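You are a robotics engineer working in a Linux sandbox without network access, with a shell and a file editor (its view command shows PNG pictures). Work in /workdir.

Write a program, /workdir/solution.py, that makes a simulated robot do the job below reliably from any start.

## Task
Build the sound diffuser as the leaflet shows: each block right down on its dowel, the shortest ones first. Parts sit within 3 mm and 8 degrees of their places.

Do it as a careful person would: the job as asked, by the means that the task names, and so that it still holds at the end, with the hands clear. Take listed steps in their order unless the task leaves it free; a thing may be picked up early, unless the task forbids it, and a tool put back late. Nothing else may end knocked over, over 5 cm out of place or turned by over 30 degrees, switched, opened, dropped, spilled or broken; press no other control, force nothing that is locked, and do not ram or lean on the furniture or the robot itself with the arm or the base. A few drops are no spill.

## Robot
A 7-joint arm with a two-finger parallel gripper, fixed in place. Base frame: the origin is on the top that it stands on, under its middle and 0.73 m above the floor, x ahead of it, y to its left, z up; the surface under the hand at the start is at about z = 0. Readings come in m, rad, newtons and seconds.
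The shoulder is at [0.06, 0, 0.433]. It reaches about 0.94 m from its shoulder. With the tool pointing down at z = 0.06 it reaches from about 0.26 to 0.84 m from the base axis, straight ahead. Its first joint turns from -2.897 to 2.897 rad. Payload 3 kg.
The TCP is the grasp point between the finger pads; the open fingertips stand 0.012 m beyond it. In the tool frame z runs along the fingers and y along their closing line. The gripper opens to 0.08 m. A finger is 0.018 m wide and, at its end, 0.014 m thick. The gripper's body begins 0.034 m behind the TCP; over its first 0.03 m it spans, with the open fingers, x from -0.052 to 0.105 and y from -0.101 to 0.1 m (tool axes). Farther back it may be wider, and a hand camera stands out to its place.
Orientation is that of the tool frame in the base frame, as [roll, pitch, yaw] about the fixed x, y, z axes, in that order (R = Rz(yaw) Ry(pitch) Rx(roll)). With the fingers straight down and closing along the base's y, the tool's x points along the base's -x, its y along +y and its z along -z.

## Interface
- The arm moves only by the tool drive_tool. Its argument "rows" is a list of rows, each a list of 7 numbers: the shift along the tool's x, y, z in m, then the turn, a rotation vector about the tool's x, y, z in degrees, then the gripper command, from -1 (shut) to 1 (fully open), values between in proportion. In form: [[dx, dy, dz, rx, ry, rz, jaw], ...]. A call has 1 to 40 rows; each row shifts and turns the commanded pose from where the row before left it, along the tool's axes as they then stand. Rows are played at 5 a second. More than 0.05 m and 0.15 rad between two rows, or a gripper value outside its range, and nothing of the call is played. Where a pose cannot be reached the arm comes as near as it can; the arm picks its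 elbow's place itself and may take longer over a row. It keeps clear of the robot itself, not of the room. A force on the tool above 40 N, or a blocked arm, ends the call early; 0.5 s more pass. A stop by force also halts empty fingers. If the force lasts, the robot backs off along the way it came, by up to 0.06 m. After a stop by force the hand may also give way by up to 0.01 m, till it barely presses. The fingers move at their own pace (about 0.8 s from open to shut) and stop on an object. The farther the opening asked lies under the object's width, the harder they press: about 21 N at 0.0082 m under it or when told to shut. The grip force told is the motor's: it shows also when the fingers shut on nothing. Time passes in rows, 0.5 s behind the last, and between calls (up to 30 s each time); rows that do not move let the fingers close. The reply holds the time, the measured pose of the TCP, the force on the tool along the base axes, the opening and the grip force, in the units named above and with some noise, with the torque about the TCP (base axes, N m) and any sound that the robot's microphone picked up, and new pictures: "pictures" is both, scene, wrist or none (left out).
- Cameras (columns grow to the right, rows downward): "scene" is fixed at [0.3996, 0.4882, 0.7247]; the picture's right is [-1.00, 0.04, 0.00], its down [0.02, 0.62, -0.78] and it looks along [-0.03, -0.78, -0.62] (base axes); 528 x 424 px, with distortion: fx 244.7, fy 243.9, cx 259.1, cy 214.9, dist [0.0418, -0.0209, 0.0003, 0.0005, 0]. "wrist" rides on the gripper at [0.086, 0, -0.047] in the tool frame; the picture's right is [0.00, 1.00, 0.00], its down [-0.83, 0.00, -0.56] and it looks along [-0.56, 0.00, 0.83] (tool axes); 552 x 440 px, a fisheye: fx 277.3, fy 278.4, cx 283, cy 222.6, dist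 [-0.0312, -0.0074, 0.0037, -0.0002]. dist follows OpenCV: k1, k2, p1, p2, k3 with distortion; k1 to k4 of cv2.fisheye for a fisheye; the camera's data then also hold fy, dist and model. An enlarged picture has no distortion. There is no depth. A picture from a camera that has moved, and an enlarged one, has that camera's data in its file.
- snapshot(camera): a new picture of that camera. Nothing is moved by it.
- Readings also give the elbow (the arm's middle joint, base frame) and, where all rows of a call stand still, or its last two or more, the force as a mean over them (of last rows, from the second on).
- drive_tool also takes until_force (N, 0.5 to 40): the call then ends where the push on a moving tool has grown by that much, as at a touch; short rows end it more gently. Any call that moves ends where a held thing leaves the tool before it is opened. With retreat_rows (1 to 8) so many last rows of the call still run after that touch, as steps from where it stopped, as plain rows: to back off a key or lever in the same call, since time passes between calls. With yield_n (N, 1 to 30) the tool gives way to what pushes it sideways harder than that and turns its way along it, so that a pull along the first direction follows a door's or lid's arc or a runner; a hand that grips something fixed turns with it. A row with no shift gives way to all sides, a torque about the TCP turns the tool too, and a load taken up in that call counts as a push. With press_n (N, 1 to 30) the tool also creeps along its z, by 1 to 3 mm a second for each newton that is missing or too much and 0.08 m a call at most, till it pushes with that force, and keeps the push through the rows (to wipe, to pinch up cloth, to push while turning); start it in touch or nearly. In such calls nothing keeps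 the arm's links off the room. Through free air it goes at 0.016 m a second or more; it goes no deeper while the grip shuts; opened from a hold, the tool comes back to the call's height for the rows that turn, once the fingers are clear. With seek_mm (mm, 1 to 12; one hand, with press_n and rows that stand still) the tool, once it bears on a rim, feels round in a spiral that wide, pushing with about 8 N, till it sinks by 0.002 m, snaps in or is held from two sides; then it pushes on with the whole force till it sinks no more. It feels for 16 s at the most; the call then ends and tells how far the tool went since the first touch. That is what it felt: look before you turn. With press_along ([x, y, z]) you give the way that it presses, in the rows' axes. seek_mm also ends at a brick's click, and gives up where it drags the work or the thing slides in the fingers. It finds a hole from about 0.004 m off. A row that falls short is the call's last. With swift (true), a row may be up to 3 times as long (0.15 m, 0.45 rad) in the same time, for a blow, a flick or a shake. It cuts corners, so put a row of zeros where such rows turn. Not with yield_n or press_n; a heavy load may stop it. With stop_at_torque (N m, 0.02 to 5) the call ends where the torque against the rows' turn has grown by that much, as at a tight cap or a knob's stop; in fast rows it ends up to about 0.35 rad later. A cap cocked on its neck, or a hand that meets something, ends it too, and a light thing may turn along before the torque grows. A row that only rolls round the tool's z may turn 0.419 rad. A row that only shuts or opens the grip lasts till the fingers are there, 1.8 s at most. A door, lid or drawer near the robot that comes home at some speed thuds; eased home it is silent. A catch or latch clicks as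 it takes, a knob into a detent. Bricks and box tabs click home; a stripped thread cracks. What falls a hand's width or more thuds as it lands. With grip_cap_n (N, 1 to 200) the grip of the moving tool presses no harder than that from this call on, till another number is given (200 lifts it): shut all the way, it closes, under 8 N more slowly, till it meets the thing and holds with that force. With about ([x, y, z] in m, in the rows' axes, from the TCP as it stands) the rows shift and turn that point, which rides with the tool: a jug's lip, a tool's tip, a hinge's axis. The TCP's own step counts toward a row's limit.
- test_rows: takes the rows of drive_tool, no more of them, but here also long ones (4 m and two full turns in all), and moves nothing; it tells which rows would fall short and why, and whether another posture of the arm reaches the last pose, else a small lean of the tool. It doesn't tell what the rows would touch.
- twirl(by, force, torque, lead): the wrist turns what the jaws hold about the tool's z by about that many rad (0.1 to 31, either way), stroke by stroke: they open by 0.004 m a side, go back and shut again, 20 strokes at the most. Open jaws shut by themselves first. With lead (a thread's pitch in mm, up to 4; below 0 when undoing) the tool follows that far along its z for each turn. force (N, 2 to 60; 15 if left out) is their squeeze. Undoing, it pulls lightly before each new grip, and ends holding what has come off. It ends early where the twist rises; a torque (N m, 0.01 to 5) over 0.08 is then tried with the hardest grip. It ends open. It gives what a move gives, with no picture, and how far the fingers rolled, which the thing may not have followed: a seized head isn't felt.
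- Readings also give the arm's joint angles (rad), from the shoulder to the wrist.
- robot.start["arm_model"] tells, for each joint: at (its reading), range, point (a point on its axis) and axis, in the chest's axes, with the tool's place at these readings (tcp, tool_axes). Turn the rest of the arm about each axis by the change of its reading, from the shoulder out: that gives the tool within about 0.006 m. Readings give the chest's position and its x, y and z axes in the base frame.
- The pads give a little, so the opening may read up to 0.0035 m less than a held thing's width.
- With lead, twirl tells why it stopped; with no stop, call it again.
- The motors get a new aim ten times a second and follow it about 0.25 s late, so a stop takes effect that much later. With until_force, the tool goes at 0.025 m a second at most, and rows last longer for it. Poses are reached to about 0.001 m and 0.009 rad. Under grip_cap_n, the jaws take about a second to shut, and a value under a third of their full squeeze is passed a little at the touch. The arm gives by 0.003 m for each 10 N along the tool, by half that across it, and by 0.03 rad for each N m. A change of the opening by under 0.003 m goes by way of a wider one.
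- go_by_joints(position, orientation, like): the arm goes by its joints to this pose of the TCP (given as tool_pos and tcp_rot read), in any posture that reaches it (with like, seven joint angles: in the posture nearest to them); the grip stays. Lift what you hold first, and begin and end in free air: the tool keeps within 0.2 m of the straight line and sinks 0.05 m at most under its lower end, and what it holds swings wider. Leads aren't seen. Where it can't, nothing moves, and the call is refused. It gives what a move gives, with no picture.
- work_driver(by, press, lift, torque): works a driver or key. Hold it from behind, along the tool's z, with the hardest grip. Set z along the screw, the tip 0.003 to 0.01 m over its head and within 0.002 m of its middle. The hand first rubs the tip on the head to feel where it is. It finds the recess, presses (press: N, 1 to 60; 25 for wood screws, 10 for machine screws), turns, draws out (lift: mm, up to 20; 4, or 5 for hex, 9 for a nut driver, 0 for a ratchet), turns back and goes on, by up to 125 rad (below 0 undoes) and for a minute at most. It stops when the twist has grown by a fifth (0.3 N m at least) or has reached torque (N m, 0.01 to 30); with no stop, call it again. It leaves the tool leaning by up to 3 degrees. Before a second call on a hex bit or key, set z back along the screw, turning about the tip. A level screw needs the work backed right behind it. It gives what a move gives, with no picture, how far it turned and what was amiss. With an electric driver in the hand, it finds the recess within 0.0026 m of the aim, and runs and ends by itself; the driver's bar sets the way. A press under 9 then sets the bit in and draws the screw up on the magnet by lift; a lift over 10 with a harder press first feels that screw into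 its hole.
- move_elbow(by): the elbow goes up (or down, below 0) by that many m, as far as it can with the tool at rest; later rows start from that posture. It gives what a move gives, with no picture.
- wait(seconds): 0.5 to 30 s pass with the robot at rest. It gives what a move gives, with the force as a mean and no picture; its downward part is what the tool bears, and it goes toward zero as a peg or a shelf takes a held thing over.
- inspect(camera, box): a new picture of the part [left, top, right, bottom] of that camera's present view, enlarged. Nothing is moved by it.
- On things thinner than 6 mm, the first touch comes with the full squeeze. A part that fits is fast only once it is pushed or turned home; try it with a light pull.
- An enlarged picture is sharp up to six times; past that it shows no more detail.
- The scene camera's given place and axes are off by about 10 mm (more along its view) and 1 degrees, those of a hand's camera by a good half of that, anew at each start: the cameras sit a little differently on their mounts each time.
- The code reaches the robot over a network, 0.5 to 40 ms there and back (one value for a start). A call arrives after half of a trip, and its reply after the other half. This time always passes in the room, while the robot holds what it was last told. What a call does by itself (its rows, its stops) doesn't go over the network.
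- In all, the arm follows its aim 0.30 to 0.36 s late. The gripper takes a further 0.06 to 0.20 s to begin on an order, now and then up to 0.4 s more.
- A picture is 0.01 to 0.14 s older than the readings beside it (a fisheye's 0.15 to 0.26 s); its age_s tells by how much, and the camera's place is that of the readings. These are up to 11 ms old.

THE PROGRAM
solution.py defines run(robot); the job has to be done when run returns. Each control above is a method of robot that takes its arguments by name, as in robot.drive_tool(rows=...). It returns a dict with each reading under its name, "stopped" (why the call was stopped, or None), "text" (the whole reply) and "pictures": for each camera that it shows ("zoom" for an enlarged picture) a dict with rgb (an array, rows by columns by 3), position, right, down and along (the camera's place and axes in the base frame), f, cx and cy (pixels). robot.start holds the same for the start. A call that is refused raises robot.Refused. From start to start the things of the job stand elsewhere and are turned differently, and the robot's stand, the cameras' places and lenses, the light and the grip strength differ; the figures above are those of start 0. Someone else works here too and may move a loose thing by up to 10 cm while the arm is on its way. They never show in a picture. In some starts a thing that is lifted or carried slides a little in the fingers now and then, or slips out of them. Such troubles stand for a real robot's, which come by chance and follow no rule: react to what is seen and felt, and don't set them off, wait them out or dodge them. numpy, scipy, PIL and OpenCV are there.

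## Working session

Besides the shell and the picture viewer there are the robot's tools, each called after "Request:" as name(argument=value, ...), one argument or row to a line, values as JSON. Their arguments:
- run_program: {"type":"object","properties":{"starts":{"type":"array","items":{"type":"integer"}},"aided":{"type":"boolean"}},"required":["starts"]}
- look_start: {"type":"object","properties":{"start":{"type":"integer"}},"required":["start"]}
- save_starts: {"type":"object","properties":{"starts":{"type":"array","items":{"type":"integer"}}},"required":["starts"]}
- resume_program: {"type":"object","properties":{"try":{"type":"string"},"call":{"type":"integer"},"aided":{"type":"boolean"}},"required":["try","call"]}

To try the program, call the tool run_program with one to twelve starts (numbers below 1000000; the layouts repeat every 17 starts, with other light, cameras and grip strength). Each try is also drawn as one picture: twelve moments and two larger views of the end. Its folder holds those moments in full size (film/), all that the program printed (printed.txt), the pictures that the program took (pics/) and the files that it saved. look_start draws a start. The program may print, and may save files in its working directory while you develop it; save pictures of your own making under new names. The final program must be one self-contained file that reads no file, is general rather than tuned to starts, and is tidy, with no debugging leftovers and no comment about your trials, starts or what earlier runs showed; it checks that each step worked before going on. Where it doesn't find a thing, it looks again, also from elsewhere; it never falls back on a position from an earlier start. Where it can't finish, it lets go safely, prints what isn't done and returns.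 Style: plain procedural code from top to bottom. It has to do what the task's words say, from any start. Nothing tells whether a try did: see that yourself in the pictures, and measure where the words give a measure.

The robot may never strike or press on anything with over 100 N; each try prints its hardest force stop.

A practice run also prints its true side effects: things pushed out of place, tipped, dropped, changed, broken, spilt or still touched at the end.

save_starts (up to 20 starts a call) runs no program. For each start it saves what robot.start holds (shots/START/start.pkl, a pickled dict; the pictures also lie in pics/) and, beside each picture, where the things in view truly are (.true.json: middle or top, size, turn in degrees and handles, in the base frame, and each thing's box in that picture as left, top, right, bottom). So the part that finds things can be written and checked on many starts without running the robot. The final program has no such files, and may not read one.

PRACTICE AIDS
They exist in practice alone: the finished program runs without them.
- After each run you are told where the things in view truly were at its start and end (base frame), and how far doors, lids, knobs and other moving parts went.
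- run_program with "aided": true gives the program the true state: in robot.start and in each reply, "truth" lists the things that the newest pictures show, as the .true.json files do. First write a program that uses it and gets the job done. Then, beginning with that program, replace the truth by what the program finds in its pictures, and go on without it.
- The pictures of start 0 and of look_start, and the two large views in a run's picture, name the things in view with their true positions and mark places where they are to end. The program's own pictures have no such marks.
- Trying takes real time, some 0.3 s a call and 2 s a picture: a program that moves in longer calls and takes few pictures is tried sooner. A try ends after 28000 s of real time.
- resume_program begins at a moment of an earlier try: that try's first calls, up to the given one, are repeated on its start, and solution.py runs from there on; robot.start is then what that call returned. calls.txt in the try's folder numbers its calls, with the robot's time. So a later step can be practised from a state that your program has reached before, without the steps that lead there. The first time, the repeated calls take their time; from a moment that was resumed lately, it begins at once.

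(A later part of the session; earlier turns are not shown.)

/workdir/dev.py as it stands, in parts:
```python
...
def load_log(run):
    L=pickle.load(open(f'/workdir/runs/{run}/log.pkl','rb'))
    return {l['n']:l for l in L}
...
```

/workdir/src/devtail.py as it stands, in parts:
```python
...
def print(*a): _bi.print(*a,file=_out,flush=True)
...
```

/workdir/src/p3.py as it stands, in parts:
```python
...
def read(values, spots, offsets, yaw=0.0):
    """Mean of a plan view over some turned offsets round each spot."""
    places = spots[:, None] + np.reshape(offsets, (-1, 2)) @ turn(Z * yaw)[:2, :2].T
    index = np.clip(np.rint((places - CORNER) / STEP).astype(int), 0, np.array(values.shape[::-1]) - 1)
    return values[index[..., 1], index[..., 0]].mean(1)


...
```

Request:
run_program(
  starts=[0,1,5,6,7,8,9,10],
  aided=true,
)

```text
start 0: the program ran to its end; ended at 917 s after 535 calls; force stops 0; side effects: none; picture: runs/021_start0/film.png
truly, at the start (base frame, m): cream diffuser block middle [0.322, 0.075, 0.024], turned -132.0 degrees; cream diffuser block middle [0.272, 0.024, 0.024], turned -136.0 degrees; cream diffuser block middle [0.221, -0.027, 0.024], turned -138.0 degrees; teal diffuser block middle [0.371, 0.027, 0.037], turned -139.0 degrees; teal diffuser block middle [0.32, -0.024, 0.037], turned -130.0 degrees; teal diffuser block middle [0.269, -0.075, 0.037], turned -133.0 degrees; teal diffuser block middle [0.419, -0.021, 0.037], turned -137.0 degrees; orange diffuser block middle [-0.109, -0.361, 0.049], turned -139.0 degrees; orange diffuser block middle [-0.049, -0.297, 0.049], turned -132.0 degrees; orange diffuser block middle [0.001, -0.246, 0.049], turned -140.0 degrees; orange diffuser block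 middle [-0.052, -0.396, 0.049], turned -137.0 degrees; brown diffuser block middle [-0.001, -0.345, 0.062], turned -134.0 degrees; brown diffuser block middle [0.049, -0.294, 0.062], turned -137.0 degrees; brown diffuser block middle [-0.004, -0.444, 0.062], turned -137.0 degrees; brown diffuser block middle [0.047, -0.393, 0.062], turned -137.0 degrees; sliding door middle [0.324, -0.368, 0.311], slid to 0.97 (shut 0.0, open 0.97)
truly, at the end (base frame, m): cream diffuser block middle [0.388, 0.245, 0.033], turned -135.0 degrees; cream diffuser block middle [0.275, 0.301, 0.033], turned -45.0 degrees; cream diffuser block middle [0.275, 0.244, 0.033], turned 136.0 degrees; teal diffuser block middle [0.36, 0.217, 0.046], turned -135.0 degrees; teal diffuser block middle [0.304, 0.217, 0.046], turned -134.0 degrees; teal diffuser block middle [0.218, 0.244, 0.046], turned -44.0 degrees; teal diffuser block middle [0.331, 0.301, 0.046], turned -45.0 degrees; orange diffuser block middle [0.359, 0.273, 0.058], turned 45.0 degrees; orange diffuser block middle [0.303, 0.272, 0.058], turned 45.0 degrees; orange diffuser block middle [0.247, 0.272, 0.058], turned -44.0 degrees; orange diffuser block middle [0.304, 0.16, 0.058], turned -44.0 degrees; brown diffuser block middle [0.332, 0.188, 0.071], turned 46.0 degrees; brown diffuser block middle [0.247, 0.216, 0.071], turned -45.0 degrees; brown diffuser block middle [0.303, 0.329, 0.071], turned 46.0 degrees; brown diffuser block middle [0.332, 0.245, 0.071], turned -45.0 degrees; diffuser back plate middle [0.303, 0.245, 0.017], turned -45.0 degrees
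truly, parts that move: sliding door slides from 0 (shut) to 970 (open) mm: 970 at the start, 970 to 970 on the way, 970 at the end; iron heat dial turns from 0 (shut) to 270 (open) degrees: 0 at the start, 0 to 0 on the way, 0 at the end
END #535 t=917 built 15 cpu 65

start 1: the program ran to its end; ended at 926 s after 540 calls; force stops 0; side effects: none; picture: runs/021_start1/film.png
truly, at the start (base frame, m): cream diffuser block middle [0.322, 0.075, 0.024], turned -132.0 degrees; cream diffuser block middle [0.272, 0.024, 0.024], turned -136.0 degrees; cream diffuser block middle [0.221, -0.027, 0.024], turned -138.0 degrees; teal diffuser block middle [0.371, 0.027, 0.037], turned -139.0 degrees; teal diffuser block middle [0.32, -0.024, 0.037], turned -130.0 degrees; teal diffuser block middle [0.269, -0.075, 0.037], turned -133.0 degrees; teal diffuser block middle [0.419, -0.021, 0.037], turned -137.0 degrees; orange diffuser block middle [0.001, -0.246, 0.049], turned -140.0 degrees; orange diffuser block middle [-0.052, -0.396, 0.049], turned -137.0 degrees; brown diffuser block middle [-0.001, -0.345, 0.062], turned -134.0 degrees; brown diffuser block middle [0.05, -0.294, 0.062], turned -137.0 degrees; brown diffuser block middle [0.0, -0.461, 0.062], turned -28.0 degrees; brown diffuser block middle [0.047, -0.393, 0.062], turned -137.0 degrees; diffuser leaflet middle [0.46, -0.118, 0.148], turned -135.0 degrees; sliding door middle [0.325, -0.368, 0.311], slid to 0.97 (shut 0.0, open 0.97); diffuser back plate middle [0.159, -0.185, 0.026], turned -135.0 degrees
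truly, at the end (base frame, m): cream diffuser block middle [0.389, 0.246, 0.033], turned -134.0 degrees; cream diffuser block middle [0.276, 0.302, 0.033], turned -44.0 degrees; cream diffuser block middle [0.276, 0.245, 0.033], turned 136.0 degrees; teal diffuser block middle [0.361, 0.218, 0.046], turned -135.0 degrees; teal diffuser block middle [0.305, 0.217, 0.046], turned -135.0 degrees; teal diffuser block middle [0.22, 0.245, 0.046], turned -45.0 degrees; teal diffuser block middle [0.332, 0.302, 0.046], turned -45.0 degrees; orange diffuser block middle [0.36, 0.274, 0.058], turned -135.0 degrees; orange diffuser block middle [0.304, 0.274, 0.058], turned 46.0 degrees; orange diffuser block middle [0.305, 0.161, 0.058], turned -45.0 degrees; orange diffuser block middle [0.247, 0.273, 0.058], turned 46.0 degrees; brown diffuser block middle [0.333, 0.189, 0.071], turned 46.0 degrees; brown diffuser block middle [0.248, 0.217, 0.071], turned -44.0 degrees; brown diffuser block middle [0.304, 0.33, 0.071], turned 135.0 degrees; brown diffuser block middle [0.333, 0.246, 0.071], turned -44.0 degrees; diffuser back plate middle [0.304, 0.245, 0.017], turned -44.0 degrees
truly, parts that move: sliding door slides from 0 (shut) to 970 (open) mm: 970 at the start, 970 to 970 on the way, 970 at the end
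END #540 t=926 built 15 cpu 65

start 5: the program ran to its end; ended at 1027 s after 611 calls; force stops 0; side effects: none; picture: runs/021_start5/film.png
truly, at the start (base frame, m): cream diffuser block middle [0.322, 0.075, 0.024], turned -132.0 degrees; cream diffuser block middle [0.272, 0.024, 0.024], turned -136.0 degrees; cream diffuser block middle [0.221, -0.027, 0.024], turned -138.0 degrees; teal diffuser block middle [0.371, 0.027, 0.037], turned -139.0 degrees; teal diffuser block middle [0.322, -0.014, 0.037], turned 6.0 degrees; teal diffuser block middle [0.269, -0.075, 0.037], turned -133.0 degrees; teal diffuser block middle [0.419, -0.021, 0.037], turned -137.0 degrees; orange diffuser block middle [-0.049, -0.297, 0.049], turned -132.0 degrees; orange diffuser block middle [0.001, -0.246, 0.049], turned -140.0 degrees; orange diffuser block middle [-0.052, -0.396, 0.049], turned -137.0 degrees; brown diffuser block middle [-0.001, -0.345, 0.062], turned -134.0 degrees; brown diffuser block middle [0.05, -0.294, 0.062], turned -137.0 degrees; brown diffuser block middle [-0.004, -0.444, 0.062], turned -137.0 degrees; brown diffuser block middle [0.047, -0.393, 0.062], turned -137.0 degrees; diffuser leaflet middle [0.46, -0.118, 0.148], turned -135.0 degrees; sliding door middle [0.325, -0.368, 0.311], slid to 0.97 (shut 0.0, open 0.97)
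truly, at the end (base frame, m): cream diffuser block middle [0.39, 0.25, 0.033], turned -43.0 degrees; cream diffuser block middle [0.274, 0.302, 0.033], turned -42.0 degrees; cream diffuser block middle [0.276, 0.245, 0.033], turned 137.0 degrees; teal diffuser block middle [0.362, 0.221, 0.046], turned -133.0 degrees; teal diffuser block middle [0.306, 0.218, 0.046], turned 48.0 degrees; teal diffuser block middle [0.22, 0.242, 0.046], turned -42.0 degrees; teal diffuser block middle [0.33, 0.304, 0.046], turned -43.0 degrees; orange diffuser block middle [0.308, 0.161, 0.058], turned -42.0 degrees; orange diffuser block middle [0.36, 0.277, 0.058], turned 48.0 degrees; orange diffuser block middle [0.304, 0.274, 0.058], turned -42.0 degrees; orange diffuser block middle [0.247, 0.272, 0.058], turned -42.0 degrees; brown diffuser block middle [0.335, 0.191, 0.071], turned 48.0 degrees; brown diffuser block middle [0.25, 0.215, 0.071], turned -43.0 degrees; brown diffuser block middle [0.301, 0.331, 0.071], turned 48.0 degrees; brown diffuser block middle [0.333, 0.248, 0.071], turned 48.0 degrees; diffuser back plate middle [0.305, 0.246, 0.017], turned -42.0 degrees
truly, parts that move: sliding door slides from 0 (shut) to 970 (open) mm: 970 at the start, 970 to 970 on the way, 970 at the end
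END #611 t=1027 built 15 cpu 78

start 6: the program ran to its end; ended at 893 s after 528 calls; force stops 0; side effects: none; picture: runs/021_start6/film.png
truly, at the start (base frame, m): cream diffuser block middle [0.339, 0.084, 0.024], turned -145.0 degrees; cream diffuser block middle [0.272, 0.024, 0.024], turned -136.0 degrees; cream diffuser block middle [0.221, -0.027, 0.024], turned -138.0 degrees; teal diffuser block middle [0.371, 0.027, 0.037], turned -139.0 degrees; teal diffuser block middle [0.32, -0.024, 0.037], turned -130.0 degrees; teal diffuser block middle [0.269, -0.075, 0.037], turned -133.0 degrees; teal diffuser block middle [0.419, -0.021, 0.037], turned -137.0 degrees; orange diffuser block middle [-0.049, -0.297, 0.049], turned -132.0 degrees; orange diffuser block middle [0.001, -0.246, 0.049], turned -140.0 degrees; orange diffuser block middle [-0.052, -0.396, 0.049], turned -137.0 degrees; brown diffuser block middle [-0.001, -0.345, 0.062], turned -134.0 degrees; brown diffuser block middle [0.05, -0.294, 0.062], turned -137.0 degrees; brown diffuser block middle [-0.004, -0.444, 0.062], turned -137.0 degrees; brown diffuser block middle [0.047, -0.393, 0.062], turned -137.0 degrees; sliding door middle [0.325, -0.368, 0.311], slid to 0.97 (shut 0.0, open 0.97); diffuser leaflet middle [0.46, -0.118, 0.148], turned -135.0 degrees
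truly, at the end (base frame, m): cream diffuser block middle [0.387, 0.246, 0.033], turned -135.0 degrees; cream diffuser block middle [0.274, 0.302, 0.033], turned -45.0 degrees; cream diffuser block middle [0.275, 0.246, 0.033], turned 136.0 degrees; teal diffuser block middle [0.36, 0.218, 0.046], turned -134.0 degrees; teal diffuser block middle [0.303, 0.217, 0.046], turned -135.0 degrees; teal diffuser block middle [0.218, 0.245, 0.046], turned -44.0 degrees; teal diffuser block middle [0.331, 0.302, 0.046], turned -44.0 degrees; orange diffuser block middle [0.359, 0.274, 0.058], turned 46.0 degrees; orange diffuser block middle [0.303, 0.274, 0.058], turned 46.0 degrees; orange diffuser block middle [0.246, 0.274, 0.058], turned -44.0 degrees; orange diffuser block middle [0.303, 0.161, 0.058], turned -44.0 degrees; brown diffuser block middle [0.331, 0.189, 0.071], turned 45.0 degrees; brown diffuser block middle [0.247, 0.217, 0.071], turned -44.0 degrees; brown diffuser block middle [0.302, 0.331, 0.071], turned 45.0 degrees; brown diffuser block middle [0.331, 0.246, 0.071], turned 46.0 degrees; diffuser back plate middle [0.303, 0.246, 0.017], turned -44.0 degrees
truly, parts that move: sliding door slides from 0 (shut) to 970 (open) mm: 970 at the start, 970 to 970 on the way, 970 at the end
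END #528 t=893 built 15 cpu 66

start 7: the program ran to its end; ended at 1062 s after 610 calls; force stops 0; side effects: none; picture: runs/021_start7/film.png
truly, at the start (base frame, m): cream diffuser block middle [0.322, 0.075, 0.024], turned -132.0 degrees; cream diffuser block middle [0.272, 0.024, 0.024], turned -136.0 degrees; cream diffuser block middle [0.221, -0.027, 0.024], turned -138.0 degrees; teal diffuser block middle [0.371, 0.027, 0.037], turned -139.0 degrees; teal diffuser block middle [0.32, -0.024, 0.037], turned -130.0 degrees; teal diffuser block middle [0.269, -0.075, 0.037], turned -133.0 degrees; teal diffuser block middle [0.419, -0.021, 0.037], turned -137.0 degrees; orange diffuser block middle [-0.049, -0.297, 0.049], turned -132.0 degrees; orange diffuser block middle [0.001, -0.246, 0.049], turned -140.0 degrees; orange diffuser block middle [-0.052, -0.396, 0.049], turned -137.0 degrees; brown diffuser block middle [-0.001, -0.345, 0.062], turned -134.0 degrees; brown diffuser block middle [0.05, -0.294, 0.062], turned -137.0 degrees; brown diffuser block middle [-0.059, -0.472, 0.062], turned -27.0 degrees; brown diffuser block middle [0.047, -0.393, 0.062], turned -137.0 degrees; diffuser leaflet middle [0.46, -0.118, 0.148], turned -135.0 degrees; iron heat dial middle [0.781, 0.315, 0.169], turned to 0.0 degrees (shut 0.0, open 270.0)
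truly, at the end (base frame, m): cream diffuser block middle [0.388, 0.248, 0.033], turned -45.0 degrees; cream diffuser block middle [0.275, 0.304, 0.033], turned -46.0 degrees; cream diffuser block middle [0.275, 0.247, 0.033], turned 135.0 degrees; teal diffuser block middle [0.36, 0.219, 0.046], turned -134.0 degrees; teal diffuser block middle [0.304, 0.218, 0.046], turned -135.0 degrees; teal diffuser block middle [0.219, 0.247, 0.046], turned -45.0 degrees; teal diffuser block middle [0.332, 0.304, 0.046], turned -45.0 degrees; orange diffuser block middle [0.303, 0.275, 0.058], turned 44.0 degrees; orange diffuser block middle [0.247, 0.275, 0.058], turned 44.0 degrees; orange diffuser block middle [0.304, 0.163, 0.058], turned -45.0 degrees; orange diffuser block middle [0.361, 0.276, 0.058], turned 45.0 degrees; brown diffuser block middle [0.332, 0.191, 0.071], turned 45.0 degrees; brown diffuser block middle [0.247, 0.218, 0.071], turned 45.0 degrees; brown diffuser block middle [0.303, 0.332, 0.071], turned 135.0 degrees; brown diffuser block middle [0.332, 0.247, 0.071], turned -45.0 degrees; diffuser back plate middle [0.304, 0.247, 0.017], turned -45.0 degrees
truly, parts that move: iron heat dial turns from 0 (shut) to 270 (open) degrees: 0 at the start, 0 to 0 on the way, 0 at the end; sliding door slides from 0 (shut) to 970 (open) mm: 970 at the start, 970 to 970 on the way, 970 at the end
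END #610 t=1062 built 15 cpu 77

start 8: the program ran to its end; ended at 1006 s after 580 calls; force stops 0; side effects: none; picture: runs/021_start8/film.png
truly, at the start (base frame, m): cream diffuser block middle [0.322, 0.075, 0.024], turned -132.0 degrees; cream diffuser block middle [0.272, 0.024, 0.024], turned -136.0 degrees; cream diffuser block middle [0.221, -0.027, 0.024], turned -138.0 degrees; teal diffuser block middle [0.371, 0.027, 0.037], turned -139.0 degrees; teal diffuser block middle [0.339, -0.024, 0.037], turned 21.0 degrees; teal diffuser block middle [0.269, -0.075, 0.037], turned -133.0 degrees; teal diffuser block middle [0.429, 0.003, 0.037], turned 113.0 degrees; orange diffuser block middle [-0.049, -0.297, 0.049], turned -132.0 degrees; orange diffuser block middle [0.001, -0.246, 0.049], turned -140.0 degrees; orange diffuser block middle [-0.052, -0.396, 0.049], turned -137.0 degrees; brown diffuser block middle [-0.001, -0.345, 0.062], turned -134.0 degrees; brown diffuser block middle [0.05, -0.294, 0.062], turned -137.0 degrees; brown diffuser block middle [-0.004, -0.444, 0.062], turned -137.0 degrees; brown diffuser block middle [0.047, -0.393, 0.062], turned -137.0 degrees; diffuser leaflet middle [0.46, -0.118, 0.148], turned -135.0 degrees; sliding door middle [0.325, -0.368, 0.311], slid to 0.97 (shut 0.0, open 0.97)
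truly, at the end (base frame, m): cream diffuser block middle [0.303, 0.329, 0.033], turned -135.0 degrees; cream diffuser block middle [0.247, 0.216, 0.033], turned -44.0 degrees; cream diffuser block middle [0.304, 0.216, 0.033], turned -135.0 degrees; teal diffuser block middle [0.332, 0.301, 0.046], turned -135.0 degrees; teal diffuser block middle [0.332, 0.245, 0.046], turned 45.0 degrees; teal diffuser block middle [0.304, 0.16, 0.046], turned -45.0 degrees; teal diffuser block middle [0.247, 0.272, 0.046], turned 136.0 degrees; orange diffuser block middle [0.275, 0.301, 0.058], turned 45.0 degrees; orange diffuser block middle [0.275, 0.245, 0.058], turned 46.0 degrees; orange diffuser block middle [0.276, 0.188, 0.058], turned -45.0 degrees; orange diffuser block middle [0.388, 0.245, 0.058], turned 46.0 degrees; brown diffuser block middle [0.36, 0.273, 0.071], turned -44.0 degrees; brown diffuser block middle [0.332, 0.188, 0.071], turned -44.0 degrees; brown diffuser block middle [0.219, 0.244, 0.071], turned 45.0 degrees; brown diffuser block middle [0.303, 0.273, 0.071], turned -45.0 degrees; diffuser back plate middle [0.304, 0.245, 0.017], turned 45.0 degrees
truly, parts that move: sliding door slides from 0 (shut) to 970 (open) mm: 970 at the start, 970 to 970 on the way, 970 at the end
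END #580 t=1006 built 15 cpu 71

start 9: the program ran to its end; ended at 938 s after 540 calls; force stops 0; side effects: none; picture: runs/021_start9/film.png
truly, at the start (base frame, m): cream diffuser block middle [0.322, 0.075, 0.024], turned -132.0 degrees; cream diffuser block middle [0.272, 0.024, 0.024], turned -136.0 degrees; cream diffuser block middle [0.221, -0.027, 0.024], turned -138.0 degrees; teal diffuser block middle [0.371, 0.027, 0.037], turned -139.0 degrees; teal diffuser block middle [0.32, -0.024, 0.037], turned -130.0 degrees; teal diffuser block middle [0.269, -0.075, 0.037], turned -133.0 degrees; teal diffuser block middle [0.419, -0.021, 0.037], turned -137.0 degrees; orange diffuser block middle [-0.1, -0.348, 0.049], turned -138.0 degrees; orange diffuser block middle [-0.049, -0.297, 0.049], turned -132.0 degrees; orange diffuser block middle [0.001, -0.246, 0.049], turned -140.0 degrees; orange diffuser block middle [-0.052, -0.396, 0.049], turned -137.0 degrees; brown diffuser block middle [-0.001, -0.345, 0.062], turned -134.0 degrees; brown diffuser block middle [0.05, -0.294, 0.062], turned -137.0 degrees; brown diffuser block middle [-0.004, -0.444, 0.062], turned -137.0 degrees; brown diffuser block middle [0.047, -0.393, 0.062], turned -137.0 degrees; sliding door middle [0.325, -0.368, 0.311], slid to 0.97 (shut 0.0, open 0.97)
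truly, at the end (base frame, m): cream diffuser block middle [0.389, 0.244, 0.033], turned -44.0 degrees; cream diffuser block middle [0.276, 0.3, 0.033], turned -45.0 degrees; cream diffuser block middle [0.276, 0.243, 0.033], turned 135.0 degrees; teal diffuser block middle [0.361, 0.216, 0.046], turned -135.0 degrees; teal diffuser block middle [0.305, 0.215, 0.046], turned -135.0 degrees; teal diffuser block middle [0.22, 0.244, 0.046], turned -45.0 degrees; teal diffuser block middle [0.333, 0.3, 0.046], turned -44.0 degrees; orange diffuser block middle [0.361, 0.272, 0.058], turned 45.0 degrees; orange diffuser block middle [0.305, 0.272, 0.058], turned 44.0 degrees; orange diffuser block middle [0.248, 0.272, 0.058], turned -45.0 degrees; orange diffuser block middle [0.305, 0.159, 0.058], turned -45.0 degrees; brown diffuser block middle [0.333, 0.187, 0.071], turned 45.0 degrees; brown diffuser block middle [0.248, 0.216, 0.071], turned -45.0 degrees; brown diffuser block middle [0.304, 0.329, 0.071], turned 45.0 degrees; brown diffuser block middle [0.333, 0.244, 0.071], turned 45.0 degrees; diffuser back plate middle [0.305, 0.244, 0.017], turned -45.0 degrees
truly, parts that move: sliding door slides from 0 (shut) to 970 (open) mm: 970 at the start, 970 to 970 on the way, 970 at the end
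END #540 t=938 built 15 cpu 62

start 10: the program ran to its end; ended at 903 s after 533 calls; force stops 0; side effects: none; picture: runs/021_start10/film.png
truly, at the start (base frame, m): cream diffuser block middle [0.322, 0.075, 0.024], turned -132.0 degrees; cream diffuser block middle [0.272, 0.024, 0.024], turned -136.0 degrees; cream diffuser block middle [0.221, -0.027, 0.024], turned -138.0 degrees; teal diffuser block middle [0.371, 0.027, 0.037], turned -139.0 degrees; teal diffuser block middle [0.32, -0.024, 0.037], turned -130.0 degrees; teal diffuser block middle [0.269, -0.075, 0.037], turned -133.0 degrees; teal diffuser block middle [0.419, -0.021, 0.037], turned -137.0 degrees; orange diffuser block middle [-0.1, -0.348, 0.049], turned -138.0 degrees; orange diffuser block middle [-0.049, -0.297, 0.049], turned -132.0 degrees; orange diffuser block middle [0.001, -0.246, 0.049], turned -140.0 degrees; orange diffuser block middle [-0.052, -0.396, 0.049], turned -137.0 degrees; brown diffuser block middle [-0.001, -0.345, 0.062], turned -134.0 degrees; brown diffuser block middle [0.049, -0.294, 0.062], turned -137.0 degrees; brown diffuser block middle [-0.004, -0.444, 0.062], turned -137.0 degrees; brown diffuser block middle [0.047, -0.393, 0.062], turned -137.0 degrees; sliding door middle [0.324, -0.368, 0.311], slid to 0.97 (shut 0.0, open 0.97)
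truly, at the end (base frame, m): cream diffuser block middle [0.389, 0.244, 0.033], turned -45.0 degrees; cream diffuser block middle [0.276, 0.301, 0.033], turned -46.0 degrees; cream diffuser block middle [0.276, 0.244, 0.033], turned 135.0 degrees; teal diffuser block middle [0.361, 0.216, 0.046], turned -135.0 degrees; teal diffuser block middle [0.303, 0.216, 0.046], turned -135.0 degrees; teal diffuser block middle [0.219, 0.245, 0.046], turned -45.0 degrees; teal diffuser block middle [0.333, 0.301, 0.046], turned -45.0 degrees; orange diffuser block middle [0.361, 0.272, 0.058], turned 45.0 degrees; orange diffuser block middle [0.304, 0.273, 0.058], turned 45.0 degrees; orange diffuser block middle [0.248, 0.273, 0.058], turned -45.0 degrees; orange diffuser block middle [0.304, 0.16, 0.058], turned -45.0 degrees; brown diffuser block middle [0.332, 0.188, 0.071], turned 45.0 degrees; brown diffuser block middle [0.247, 0.216, 0.071], turned -46.0 degrees; brown diffuser block middle [0.304, 0.329, 0.071], turned 45.0 degrees; brown diffuser block middle [0.332, 0.244, 0.071], turned 45.0 degrees; diffuser back plate middle [0.304, 0.244, 0.017], turned -45.0 degrees
truly, parts that move: sliding door slides from 0 (shut) to 970 (open) mm: 970 at the start, 970 to 970 on the way, 970 at the end
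END #533 t=903 built 15 cpu 63
```

```bash
cd /workdir; for s in 0 1 5 6 7 8 9 10; do echo == $s; grep -n -i -E "setback|refus|SEEK|STOCK|forget|SET DOWN|ROUGH|Done|lowered False|posture off" runs/021_start$s/dev.txt | cut -c1-260; done
```

```text
== 0
4:#48 t=83 SET DOWN [0.304, 0.244, 0.018]
103:  #305 posture off by 0.50 [ 0.09  0.01 -0.    2.92  0.    0.48 -0.94] [-0.41  0.01  0.5   2.92 -0.02  0.48 -0.93]
104:  #306 posture off by 0.63 [ 0.37  0.   -0.    2.88  0.    0.48 -1.07] [-0.26  0.    0.63  2.88  0.    0.48 -1.07]
105:  #307 posture off by 0.75 [ 0.64 -0.01 -0.    2.84  0.    0.48 -1.2 ] [-0.1  -0.01  0.75  2.84  0.02  0.47 -1.21]
139:  #409 posture off by 0.40 [-0.64  0.01  0.    2.94  0.    0.52  0.29] [-1.04  0.01  0.41  2.94 -0.01  0.52  0.3 ]
169:  #496 posture off by 0.46 [-1.41  0.02  0.05  2.92 -0.22  0.54 -0.13] [-0.95  0.02 -0.41  2.92 -0.2   0.54 -0.14]
174:  #509 posture off by 0.46 [-0.48 -0.    0.07  2.95 -0.32  0.53 -0.17] [-0.93 -0.    0.53  2.95 -0.3   0.53 -0.18]
175:  #510 posture off by 0.55 [-0.31  0.01  0.05  2.91 -0.21  0.57 -0.13] [-0.85  0.01  0.59  2.91 -0.22  0.57 -0.13]
176:  #511 posture off by 0.66 [-0.08  0.01  0.04  2.9  -0.16  0.62 -0.33] [-0.74  0.02  0.69  2.9  -0.18  0.62 -0.31]
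184:Done: every block sits on its dowel.
== 1
4:#54 t=95 SET DOWN [0.304, 0.245, 0.018]
170:  #517 posture off by 0.53 [ 0.26 -0.    0.    2.94 -0.    0.7  -0.03] [-0.27  0.    0.53  2.93 -0.    0.7  -0.02]
178:Done: every block sits on its dowel.
== 5
4:#53 t=91 SET DOWN [0.303, 0.246, 0.018]
23:Setback: the hand met something on its way.
24:  forget cream [0.271, 0.024, 0.024]
25:#122 t=202 STOCK 15 [('cream', [0.304, 0.067, 0.024], 'up 1.00 agrees 0.77', 'err [-0.3  0.2  0. ] yaw -0.6 tilt 0/0.0')]
100:Setback: the orange part slipped out of the fingers.
102:#304 t=490 STOCK 15 [('orange', [0.21, 0.032, 0.026], 'up -0.18 agrees 0.86', 'err [ 0.2  0.3 -0.1] yaw 1.0 tilt 100/79.9')]
140:#414 t=685 SET DOWN [0.388, 0.062, 0.028]
142:Setback: the orange part slipped out of the fingers.
145:#429 t=712 STOCK 15 [('orange', [0.364, 0.08, 0.028], 'up -0.00 agrees 0.83', 'err [-0.2  0.4 -0. ] yaw -5.3 tilt 90/90.0')]
163:  #487 posture off by 0.43 [-0.55  0.01 -0.    2.94 -0.    0.58 -0.21] [-0.98  0.01  0.42  2.95 -0.01  0.58 -0.2 ]
164:  #488 posture off by 0.54 [-0.3  -0.   -0.    2.94 -0.    0.53 -0.04] [-0.84  0.    0.54  2.94  0.01  0.53 -0.04]
165:  #489 posture off by 0.66 [-0.04 -0.01 -0.    2.89 -0.    0.51 -0.05] [-0.69 -0.02  0.66  2.89  0.02  0.52 -0.06]
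177:  #522 posture off by 0.45 [-0.12  0.01 -0.    2.93  0.    0.51 -0.72] [-0.57  0.01  0.45  2.93 -0.01  0.52 -0.72]
200:  #587 posture off by 0.46 [-0.63 -0.01  0.    2.93 -0.    0.62  0.17] [-1.09 -0.02  0.46  2.93  0.02  0.61  0.15]
208:Done: every block sits on its dowel.
== 6
4:#54 t=95 SET DOWN [0.304, 0.245, 0.018]
103:  #308 posture off by 0.49 [ 0.85  0.02 -0.    2.83  0.01  0.29 -1.53] [ 0.36  0.02  0.48  2.83 -0.01  0.28 -1.51]
170:  #504 posture off by 0.44 [ 0.04 -0.02  0.    2.94 -0.02  0.68 -0.01] [-0.4  -0.02  0.44  2.95  0.    0.68 -0.02]
171:  #505 posture off by 0.58 [ 0.33 -0.    0.    2.93 -0.01  0.71 -0.01] [-0.24 -0.01  0.58  2.94 -0.    0.71 -0.02]
172:  #506 posture off by 0.72 [ 0.63  0.01 -0.    2.93  0.    0.74 -0.02] [-0.09  0.01  0.72  2.92 -0.01  0.74 -0.01]
180:Done: every block sits on its dowel.
== 7
5:Setback: the plate part slipped out of the fingers.
6:#60 t=100 STOCK 15 [('plate', [0.159, -0.185, 0.027], 'up 1.00 agrees 0.70', 'err [-0.  -0.5  1. ] yaw 0.0 tilt 0/0.0')]
9:#70 t=127 SET DOWN [0.304, 0.244, 0.018]
23:  #121 SEEK z=0.0477 [-1.9, -3.0, 7.5] t=18.3 moved [ -1.1   3.2 -12.5]
31:Setback: the cream part slipped out of the fingers.
32:#144 t=260 STOCK 15 [('cream', [0.274, 0.023, 0.024], 'up 1.00 agrees 0.69', 'err [ 0.3 -0.1  0. ] yaw -0.7 tilt 0/0.0')]
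97:  #280 SEEK z=0.0681 [-1.1, 0.5, 0.5] t=6.3 moved [ -3.2   1.2 -15.1]
105:Setback: the orange part slipped out of the fingers.
106:#306 t=532 STOCK 15 [('orange', [-0.102, -0.348, 0.049], 'up 1.00 agrees 0.69', 'err [-1.1  0.4  0. ] yaw 0.2 tilt 0/0.0')]
135:  #403 posture off by 0.51 [ 0.45 -0.01 -0.    2.95 -0.    0.59 -1.23] [-0.06 -0.01  0.51  2.96  0.01  0.59 -1.24]
136:  #404 posture off by 0.67 [ 0.78  0.01 -0.    2.95 -0.    0.53 -1.24] [ 0.1   0.02  0.66  2.95 -0.02  0.53 -1.23]
141:  #413 SEEK z=0.0996 [-1.2, 0.2, 0.8] t=5.7 moved [  0.4  -2.3 -15.9]
149:Setback: the orange part slipped out of the fingers.
151:#438 t=761 STOCK 15 [('orange', [0.004, -0.248, 0.049], 'up 1.00 agrees 0.57', 'err [0.  0.5 0. ] yaw 0.2 tilt 0/0.0')]
209:Done: every block sits on its dowel.
== 8
4:#50 t=89 SET DOWN [0.304, 0.244, 0.018]
28:Setback: the cream part slipped out of the fingers.
30:#129 t=216 STOCK 15 [('cream', [0.248, 0.216, 0.033], 'up 1.00 agrees 0.87', 'err [-0.1  0.3 -0. ] yaw -0.3 tilt 0/0.0')]
59:Setback: the teal part slipped out of the fingers.
62:#204 t=347 STOCK 15 [('teal', [0.383, 0.091, 0.036], 'up 1.00 agrees 0.85', 'err [-0.6 -0.3 -0.5] yaw 0.0 tilt 0/0.0')]
169:  #505 posture off by 0.44 [-0.42  0.    0.    2.94 -0.    0.4   0.2 ] [-0.87  0.    0.44  2.94  0.01  0.4   0.18]
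170:  #506 posture off by 0.55 [-0.19 -0.01  0.    2.89 -0.    0.42  0.46] [-0.74 -0.01  0.55  2.89  0.02  0.42  0.45]
181:Setback: the brown part slipped out of the fingers.
182:#540 t=934 STOCK 15 [('brown', [0.049, -0.293, 0.062], 'up 1.00 agrees 0.72', 'err [ 0.4 -0.3 -0.5] yaw -0.7 tilt 0/0.0')]
188:  #552 posture off by 0.44 [-1.08 -0.01  0.    2.95  0.    0.53 -2.78] [-1.51 -0.02  0.44  2.95  0.02  0.53 -2.81]
196:Done: every block sits on its dowel.
== 9
4:#49 t=87 SET DOWN [0.304, 0.245, 0.018]
125:  #376 posture off by 0.47 [ 0.27 -0.01  0.01  2.95 -0.04  0.37 -0.08] [-0.19 -0.01  0.48  2.95 -0.02  0.37 -0.09]
138:  #407 posture off by 0.46 [-0.22 -0.02 -0.    2.94  0.    0.7  -0.41] [-0.67 -0.01  0.46  2.94  0.01  0.7  -0.41]
139:  #408 posture off by 0.60 [ 0.09 -0.02 -0.    2.92  0.    0.73 -0.35] [-0.51 -0.02  0.6   2.92  0.02  0.73 -0.37]
144:  #421 SEEK z=0.1423 [-1.2, 1.7, 7.7] t=17.3 moved [ 1.6  1.6 -2.3]
147:  #423 SEEK z=0.1400 [2.6, -1.7, 7.6] t=17.2 moved [-1.7  0.9 -1.2]
148:  lowered False above 25.6 entry 80 off [1.54 2.16]
156:  #437 posture off by 0.58 [-0.77  0.01 -0.    2.97  0.    0.43 -0.25] [-0.2   0.02 -0.57  2.97  0.03  0.43 -0.27]
161:  #452 posture off by 0.40 [ 0.11 -0.01 -0.    2.9  -0.    0.45 -0.86] [-0.29 -0.01  0.4   2.9  -0.    0.45 -0.86]
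162:  #453 posture off by 0.53 [ 0.39 -0.01 -0.    2.82 -0.    0.43 -1.01] [-0.14 -0.01  0.53  2.82  0.02  0.43 -1.02]
174:  #486 posture off by 0.46 [ 0.14 -0.02  0.    2.9   0.    0.38  0.1 ] [-0.31 -0.02  0.46  2.9   0.02  0.38  0.09]
193:Done: every block sits on its dowel.
== 10
4:#49 t=82 SET DOWN [0.304, 0.244, 0.018]
124:  #378 posture off by 0.51 [-0.32  0.01  0.01  2.94 -0.04  0.53 -0.04] [-0.83  0.01  0.51  2.94 -0.05  0.53 -0.02]
125:  #379 posture off by 0.64 [-0.03 -0.01  0.01  2.94 -0.06  0.49 -0.06] [-0.66 -0.01  0.65  2.94 -0.04  0.49 -0.07]
138:  #414 posture off by 0.48 [ 0.41  0.   -0.    2.81  0.    0.33 -0.32] [-0.07  0.    0.48  2.81  0.    0.33 -0.32]
139:  #415 posture off by 0.60 [ 0.67  0.01 -0.    2.77  0.    0.36 -0.34] [ 0.07  0.02  0.6   2.77 -0.02  0.36 -0.32]
144:  #424 SEEK z=0.1170 [-0.9, 1.0, 1.5] t=5.7 moved [ -0.5  -2.9 -15. ]
153:  #444 posture off by 0.40 [-0.52  0.01 -0.    2.91 -0.    0.74 -0.14] [-0.92  0.01  0.4   2.91 -0.01  0.74 -0.13]
172:  #494 posture off by 0.45 [-0.43 -0.01 -0.    2.98 -0.    0.64 -0.89] [ 0.01 -0.01 -0.45  2.98 -0.01  0.64 -0.89]
184:Done: every block sits on its dowel.
```

View /workdir/runs/021_start8/film.png

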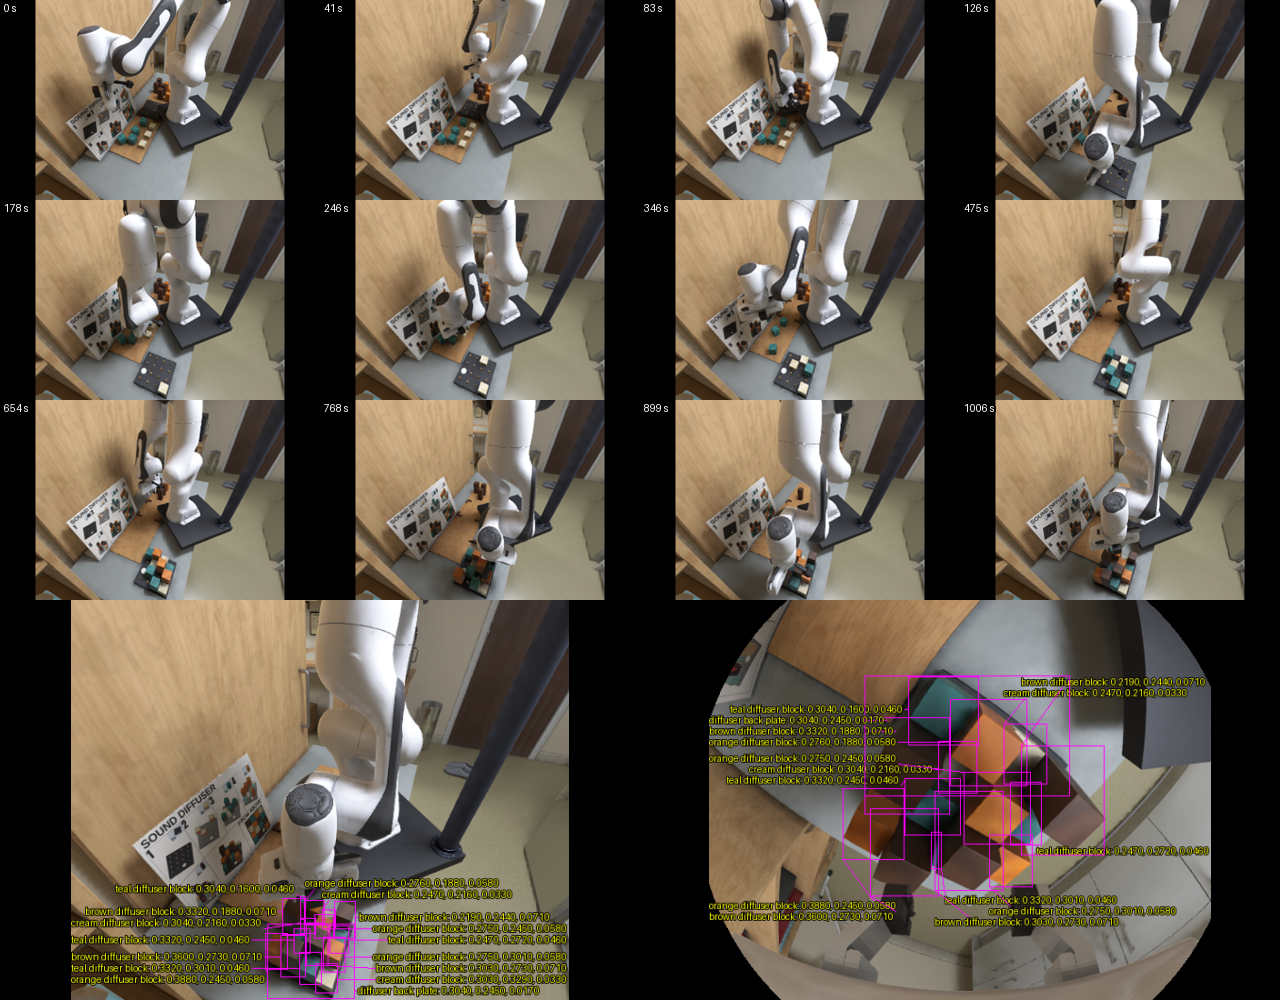

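```bash
cd /workdir; echo 7; sed -n '1,30p;90,100p;133,146p' runs/021_start7/dev.txt | cut -c1-200; echo 9; sed -n '134,154p' runs/021_start9/dev.txt | cut -c1-200; echo 10; sed -n '134,148p' runs/021_start10/dev.txt | cut -c1-200; echo 5; sed -n '16,26p;132,148p' runs/021_start5/dev.txt | cut -c1-200
```

```text
7
#38 t=53 SURVEY 15 blocks; mount [ 2.13 -2.86  1.56] [ 0.02 -0.56 -0.25] min agrees 0.56
  plate [ 159.26 -184.34] -134.90 agrees 0.85 of 165 err [0.3 0.7 1. ] yaw 0.1 tilt 0/0.0
  before grip err [0.3 0.7 1. ] yaw 0.1 tilt 0/0.0 agrees 0.85
  #49 drive_tool z=0.0639 w=0.0000 F=[0.8, 0.7, 0.5]: stopped in row 6: the held thing left the tool; the commanded pose is now the measured one 
Setback: the plate part slipped out of the fingers.
#60 t=100 STOCK 15 [('plate', [0.159, -0.185, 0.027], 'up 1.00 agrees 0.70', 'err [-0.  -0.5  1. ] yaw 0.0 tilt 0/0.0')]
  plate [ 159.43 -185.23] -134.84 agrees 0.86 of 165 err [ 0.4 -0.2  1. ] yaw 0.2 tilt 0/0.0
  before grip err [ 0.4 -0.2  1. ] yaw 0.2 tilt 0/0.0 agrees 0.86
#70 t=127 SET DOWN [0.304, 0.244, 0.018]
  #88 drive_tool z=0.0342 w=0.0642 F=[-0.5, -0.4, -2.6]: stopped in row 15: touch 
  let go #88 t=150 bottom -0.1
  plate [304.43 243.81] -45.72 agrees 0.86 of 790 err [ 0.4 -0.2  1. ] yaw -0.7 tilt 0/0.0
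#102 t=167 mount [ 2.16 -2.9   0.93] [-0.03 -0.84  0.31]
#102 t=167 PICK  cream [0.322, 0.075, 0.024] head 138 lean 10 w 38/58 rise 0.05 cost 2.8 [-0.2  0.4  0.3  2.9 -0.3 -0.1  1.1]
  hole {1: [1.06]} up 1.00
  before grip err [ 0.1 -0.3  0. ] yaw -0.5 tilt 0/0.0 agrees 0.84
  in hand [-4.58 -1.12 14.42] w 0.0375
#110 t=186 SEAT (0, 3)
  held [-4.58 -0.18 13.81] agrees 0.97 err [-0.1 -0.5  0.7] yaw -0.2 tilt 0/0.9
  plate [304.43 244.4 ] -45.72 agrees 0.88 of 162 err [0.4 0.4 1. ] yaw -0.7 tilt 0/0.0
  #120 drive_tool z=0.0602 w=0.0375 F=[-0.2, 0.4, -0.6]: stopped in row 11: touch 
  #121 drive_tool z=0.0477 w=0.0375 F=[-1.9, -3.0, 7.5]:  [('the tool went since the first touch', [-0.0013, 0.0028, -0.0005])]
  #121 SEEK z=0.0477 [-1.9, -3.0, 7.5] t=18.3 moved [ -1.1   3.2 -12.5]
  lowered True above 0.3 entry 15 off [-0.11  3.71]
  let go #121 t=218 bottom 18.3
  plate [304.31 248.27] -46.25 agrees 0.88 of 164 err [0.3 0.3 1. ] yaw -0.2 tilt 0/0.0
#125 t=222 PICK  cream [0.271, 0.024, 0.024] head 134 lean 10 w 38/58 rise 0.05 cost 4.0 [ 0.5  0.4 -0.1  2.9  1.7  0.2 -0.6]
  hole {1: [1.04]} up 1.00
  before grip err [-0.7 -0.7  0. ] yaw -0.8 tilt 0/0.0 agrees 0.86
  #133 drive_tool z=0.0878 w=0.0000 F=[0.1, -0.4, 0.7]: stopped in row 6: the held thing left the tool; the commanded pose is now the measured one 
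  before grip err [-0.2 -0.2 -0.5] yaw -0.6 tilt 0/0.0 agrees 0.72
  in hand [-6.89  0.7  21.65] w 0.0379
#267 t=464 SEAT (3, 0)
  held [-6.57 -0.07 21.06] agrees 0.98 err [ 0.  -0.7  0.6] yaw 0.1 tilt 0/0.1
  plate [305.42 245.76] -45.76 agrees 0.91 of 168 err [ 1.4 -1.2  1. ] yaw -0.8 tilt 0/0.0
  #279 drive_tool z=0.0832 w=0.0379 F=[-0.1, 0.1, 0.6]: stopped in row 5: touch 
  #280 drive_tool z=0.0681 w=0.0375 F=[-1.1, 0.5, 0.5]: stopped in row 3: it sank and bears again, or is held from two sides; the commanded pose is now the measured one [('the tool went since the firs
  #280 SEEK z=0.0681 [-1.1, 0.5, 0.5] t=6.3 moved [ -3.2   1.2 -15.1]
  lowered True above 0.6 entry 30 off [-1.99  0.15]
  let go #280 t=487 bottom 18.6
  plate [304.62 245.47] -45.27 agrees 0.77 of 215 err [ 0.6 -1.5  1. ] yaw -0.3 tilt 0/0.0
#389 t=674 SEAT (2, 0)
  route 8
  #403 posture off by 0.51 [ 0.45 -0.01 -0.    2.95 -0.    0.59 -1.23] [-0.06 -0.01  0.51  2.96  0.01  0.59 -1.24]
  #404 posture off by 0.67 [ 0.78  0.01 -0.    2.95 -0.    0.53 -1.24] [ 0.1   0.02  0.66  2.95 -0.02  0.53 -1.23]
  held [-0.56  0.1  41.44] agrees 0.90 err [-0.1 -0.4  0.5] yaw 0.4 tilt 0/0.3
  plate [303.27 246.29] -45.51 agrees 0.74 of 311 err [ 0.3 -0.7  1. ] yaw -0.5 tilt 0/0.0
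  #412 drive_tool z=0.1155 w=0.0377 F=[-0.4, 0.4, 1.1]: stopped in row 6: touch 
  #413 drive_tool z=0.0996 w=0.0377 F=[-1.2, 0.2, 0.8]: stopped in row 3: it sank and bears again, or is held from two sides; the commanded pose is now the measured one [('the tool went since the firs
  #413 SEEK z=0.0996 [-1.2, 0.2, 0.8] t=5.7 moved [  0.4  -2.3 -15.9]
  lowered True above 0.2 entry 80 off [-0.19 -0.46]
  let go #413 t=717 bottom 18.2
  plate [303.22 246.2 ] -45.54 agrees 0.64 of 267 err [ 0.2 -0.8  1. ] yaw -0.5 tilt 0/0.0
#417 t=721 PICK  orange [0.003, -0.247, 0.049] head 130 lean 10 w 38/58 rise 0.05 cost 2.2 [-1.8  0.1 -0.1  3.  -0.9  0.2 -0.2]
  hole {1: [1.02]} up 1.00
9
  before grip err [-0.2  0.  -0.5] yaw -0.1 tilt 0/0.0 agrees 0.70
  in hand [-0.51 -0.66 44.7 ] w 0.0378
#397 t=652 SEAT (0, 0)
  route 8
  #407 posture off by 0.46 [-0.22 -0.02 -0.    2.94  0.    0.7  -0.41] [-0.67 -0.01  0.46  2.94  0.01  0.7  -0.41]
  #408 posture off by 0.60 [ 0.09 -0.02 -0.    2.92  0.    0.73 -0.35] [-0.51 -0.02  0.6   2.92  0.02  0.73 -0.37]
  held [ 0.05 -0.2  43.92] agrees 0.78 err [0.  0.1 1.4] yaw -0.2 tilt 0/0.3
  plate [305.49 244.32] -44.51 agrees 0.79 of 351 err [0.5 0.3 1. ] yaw 0.5 tilt 0/0.0
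  #420 drive_tool z=0.1446 w=0.0378 F=[0.4, 0.6, 0.9]: stopped in row 22: touch 
  #421 drive_tool z=0.1423 w=0.0378 F=[-1.2, 1.7, 7.7]:  [('the tool went since the first touch', [0.0008, 0.0008, -0.0021])]
  #421 SEEK z=0.1423 [-1.2, 1.7, 7.7] t=17.3 moved [ 1.6  1.6 -2.3]
  #422 drive_tool z=0.1412 w=0.0378 F=[-0.1, 0.3, 0.7]: stopped in row 4: touch 
  #423 drive_tool z=0.1400 w=0.0378 F=[2.6, -1.7, 7.6]:  [('the tool went since the first touch', [-0.0018, 0.0009, -0.0011])]
  #423 SEEK z=0.1400 [2.6, -1.7, 7.6] t=17.2 moved [-1.7  0.9 -1.2]
  lowered False above 25.6 entry 80 off [1.54 2.16]
  held [ 7.34 -0.07 41.09] agrees 0.80 err [-0.5 -0.8  1. ] yaw 0.6 tilt 10/9.5
  plate [305.01 244.02] -44.37 agrees 0.76 of 312 err [0. 0. 1.] yaw 0.6 tilt 0/0.0
  #430 drive_tool z=0.1131 w=0.0378 F=[0.3, 0.4, 1.3]: stopped in row 21: touch 
  lowered True above 0.9 entry 80 off [ 0.06 -0.68]
  let go #430 t=742 bottom 18.9
  plate [305.07 243.6 ] -44.31 agrees 0.72 of 240 err [ 0.1 -0.4  1. ] yaw 0.7 tilt 0/0.0
10
  before grip err [-0.8 -0.  -0.5] yaw -1.1 tilt 0/0.0 agrees 0.67
  in hand [ 0.27 -0.37 46.5 ] w 0.0377
#401 t=665 SEAT (0, 0)
  route 8
  #414 posture off by 0.48 [ 0.41  0.   -0.    2.81  0.    0.33 -0.32] [-0.07  0.    0.48  2.81  0.    0.33 -0.32]
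  #415 posture off by 0.60 [ 0.67  0.01 -0.    2.77  0.    0.36 -0.34] [ 0.07  0.02  0.6   2.77 -0.02  0.36 -0.32]
  held [ 1.03 -0.27 45.73] agrees 0.85 err [ 0.1 -0.5  1. ] yaw -0.5 tilt 0/0.4
  plate [304.04 244.54] -45.13 agrees 0.81 of 337 err [0.  0.5 1. ] yaw -0.1 tilt 0/0.0
  #423 drive_tool z=0.1320 w=0.0377 F=[0.5, 0.3, 0.7]: stopped in row 7: touch 
  #424 drive_tool z=0.1170 w=0.0377 F=[-0.9, 1.0, 1.5]: stopped in row 3: it sank and bears again, or is held from two sides; the commanded pose is now the measured one [('the tool went since the firs
  #424 SEEK z=0.1170 [-0.9, 1.0, 1.5] t=5.7 moved [ -0.5  -2.9 -15. ]
  lowered True above 0.8 entry 80 off [ 0.12 -1.11]
  let go #424 t=710 bottom 18.8
  plate [303.89 244.22] -45.35 agrees 0.81 of 297 err [-0.1  0.2  1. ] yaw -0.3 tilt 0/0.0
#428 t=714 PICK  brown [0.047, -0.393, 0.062] head 133 lean 0 w 38/58 rise 0.05 cost 0.0 [-1.6  0.2 -0.   2.7 -0.   0.2 -0.8]
5
  #100 drive_tool z=0.0472 w=0.0377 F=[-0.2, 0.2, 0.8]: stopped in row 16: touch 
  lowered True above 0.5 entry 15 off [ 0.09 -0.47]
  let go #100 t=163 bottom 18.5
  plate [304.09 245.65] -42.44 agrees 0.90 of 117 err [ 0.1 -0.3  1. ] yaw 0.6 tilt 0/0.0
#104 t=167 PICK  cream [0.272, 0.024, 0.024] head 134 lean 10 w 38/58 rise 0.08 cost 4.2 [ 0.1  0.2  0.2  3.   1.4  0.1 -0.2]
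  hole {1: [1.02]} up 1.00
  #110 drive_tool z=0.0525 w=0.0583 F=[-0.4, 0.7, 1.3]: stopped in row 8: touch 
Setback: the hand met something on its way.
  forget cream [0.271, 0.024, 0.024]
#122 t=202 STOCK 15 [('cream', [0.304, 0.067, 0.024], 'up 1.00 agrees 0.77', 'err [-0.3  0.2  0. ] yaw -0.6 tilt 0/0.0')]
#122 t=202 PICK  cream [0.304, 0.067, 0.024] head 117 lean 10 w 38/58 rise 0.05 cost 3.8 [-0.3  0.4  0.3  3.  -0.2 -0.2  1.3]
  #402 drive_tool z=0.0922 w=0.0378 F=[-0.9, -0.1, 0.2]: stopped in row 20: touch 
  lowered True above 0.7 entry 80 off [0.11 0.34]
  let go #402 t=661 bottom 18.7
  plate [305.2  246.13] -42.27 agrees 0.77 of 259 err [0.2 0.1 1. ] yaw -0.3 tilt 0/0.0
#406 t=665 PICK  orange [0.21, 0.032, 0.026] head 136 lean 25 w 38/58 rise 0.05 cost 4.6 [ 0.   0.3  0.1  3.   1.2  0.3 -0.3]
  hole {} up -0.18
  before grip err [ 0.4 -0.  -0.1] yaw 1.4 tilt 100/79.9 agrees 0.76
  in hand [18.05 -0.11 22.93] w 0.0381
#414 t=685 SET DOWN [0.388, 0.062, 0.028]
  #419 go_by_joints z=0.0764 w=0.0000 F=[0.4, 0.5, 0.8]: the held thing left the tool; the commanded pose is now the measured one 
Setback: the orange part slipped out of the fingers.
  plate [304.39 246.49] -42.32 agrees 0.86 of 971 
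  hole {} up -0.00
#429 t=712 STOCK 15 [('orange', [0.364, 0.08, 0.028], 'up -0.00 agrees 0.83', 'err [-0.2  0.4 -0. ] yaw -5.3 tilt 90/90.0')]
  hole {-1: [1.1]} up 0.00
#432 t=718 PICK  orange [0.364, 0.08, 0.028] head -157 lean -30 w 38/58 rise 0.05 cost 7.6 [ 1.5  0.7 -0.9  2.8  2.7  0.7 -2.3]
  hole {1: [1.1]} up 0.00
```

```bash
cd /workdir; sed -n '412,426p' runs/021_start9/calls.txt | cut -c1-250; cat > t45.py <<'E'
PARTS=['p1','p2','p3','p4','p5','p6']
exec(open('dev.py').read())
for run,lo,hi in (('021_start9',405,435),('021_start10',410,430),('021_start7',400,418),('021_start7',268,286),('021_start7',110,126)):
    L=load_log(run)
    for n,l in L.items():
        if lo<=n<=hi: print(run,n,np.array(l['reading']['joint angles']),np.array(l['reading']['tool_pos'])*1000)
E
python t45.py
```

```text
412 674.3 s go_by_joints
413 675.4 s go_by_joints
414 676.4 s go_by_joints
415 677.4 s go_by_joints
416 678.4 s wait
417 678.4 s snapshot
418 680.3 s drive_tool
419 683.1 s drive_tool
420 688.0 s drive_tool
421 705.3 s drive_tool
422 706.6 s drive_tool
423 723.8 s drive_tool
424 725.9 s drive_tool
425 726.9 s wait
426 726.9 s snapshot
021_start9 417 [ 0.78  0.05  0.15  2.7  -0.02  0.39  0.15] [302.8 329.3 215.3]
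021_start9 426 [ 0.75  0.09  0.16  2.69 -0.04  0.36  0.17] [306.6 329.4 203.1]
021_start9 434 [ 0.94  0.26 -0.09  2.75 -0.4  -0.03  0.47] [303.8 329.  158.1]
021_start10 419 [ 0.8   0.05  0.13  2.69 -0.02  0.4   0.15] [304.6 330.4 216.7]
021_start10 428 [ 0.88  0.23  0.04  2.67 -0.04  0.25  0.18] [305.  329.8 161.6]
021_start7 408 [ 0.86 -0.05  0.12  2.93  0.01  0.26 -1.37] [248.2 276.4 196.9]
021_start7 417 [ 0.99  0.18 -0.04  2.9  -0.13  0.05 -1.26] [246.2 274.8 144.1]
021_start7 275 [ 1.    0.27 -0.01  2.77  0.17  0.46  0.05] [221.7 248.2 118.6]
021_start7 284 [0.99 0.28 0.   2.77 0.16 0.43 0.05] [221.2 246.6 113. ]
021_start7 118 [ 0.64  0.48 -0.    2.52 -0.07  0.31 -0.07] [387.2 242.1  88.1]
021_start7 125 [ 0.62  0.48  0.02  2.5  -0.08  0.35 -0.07] [387.2 246.6  90.6]
```

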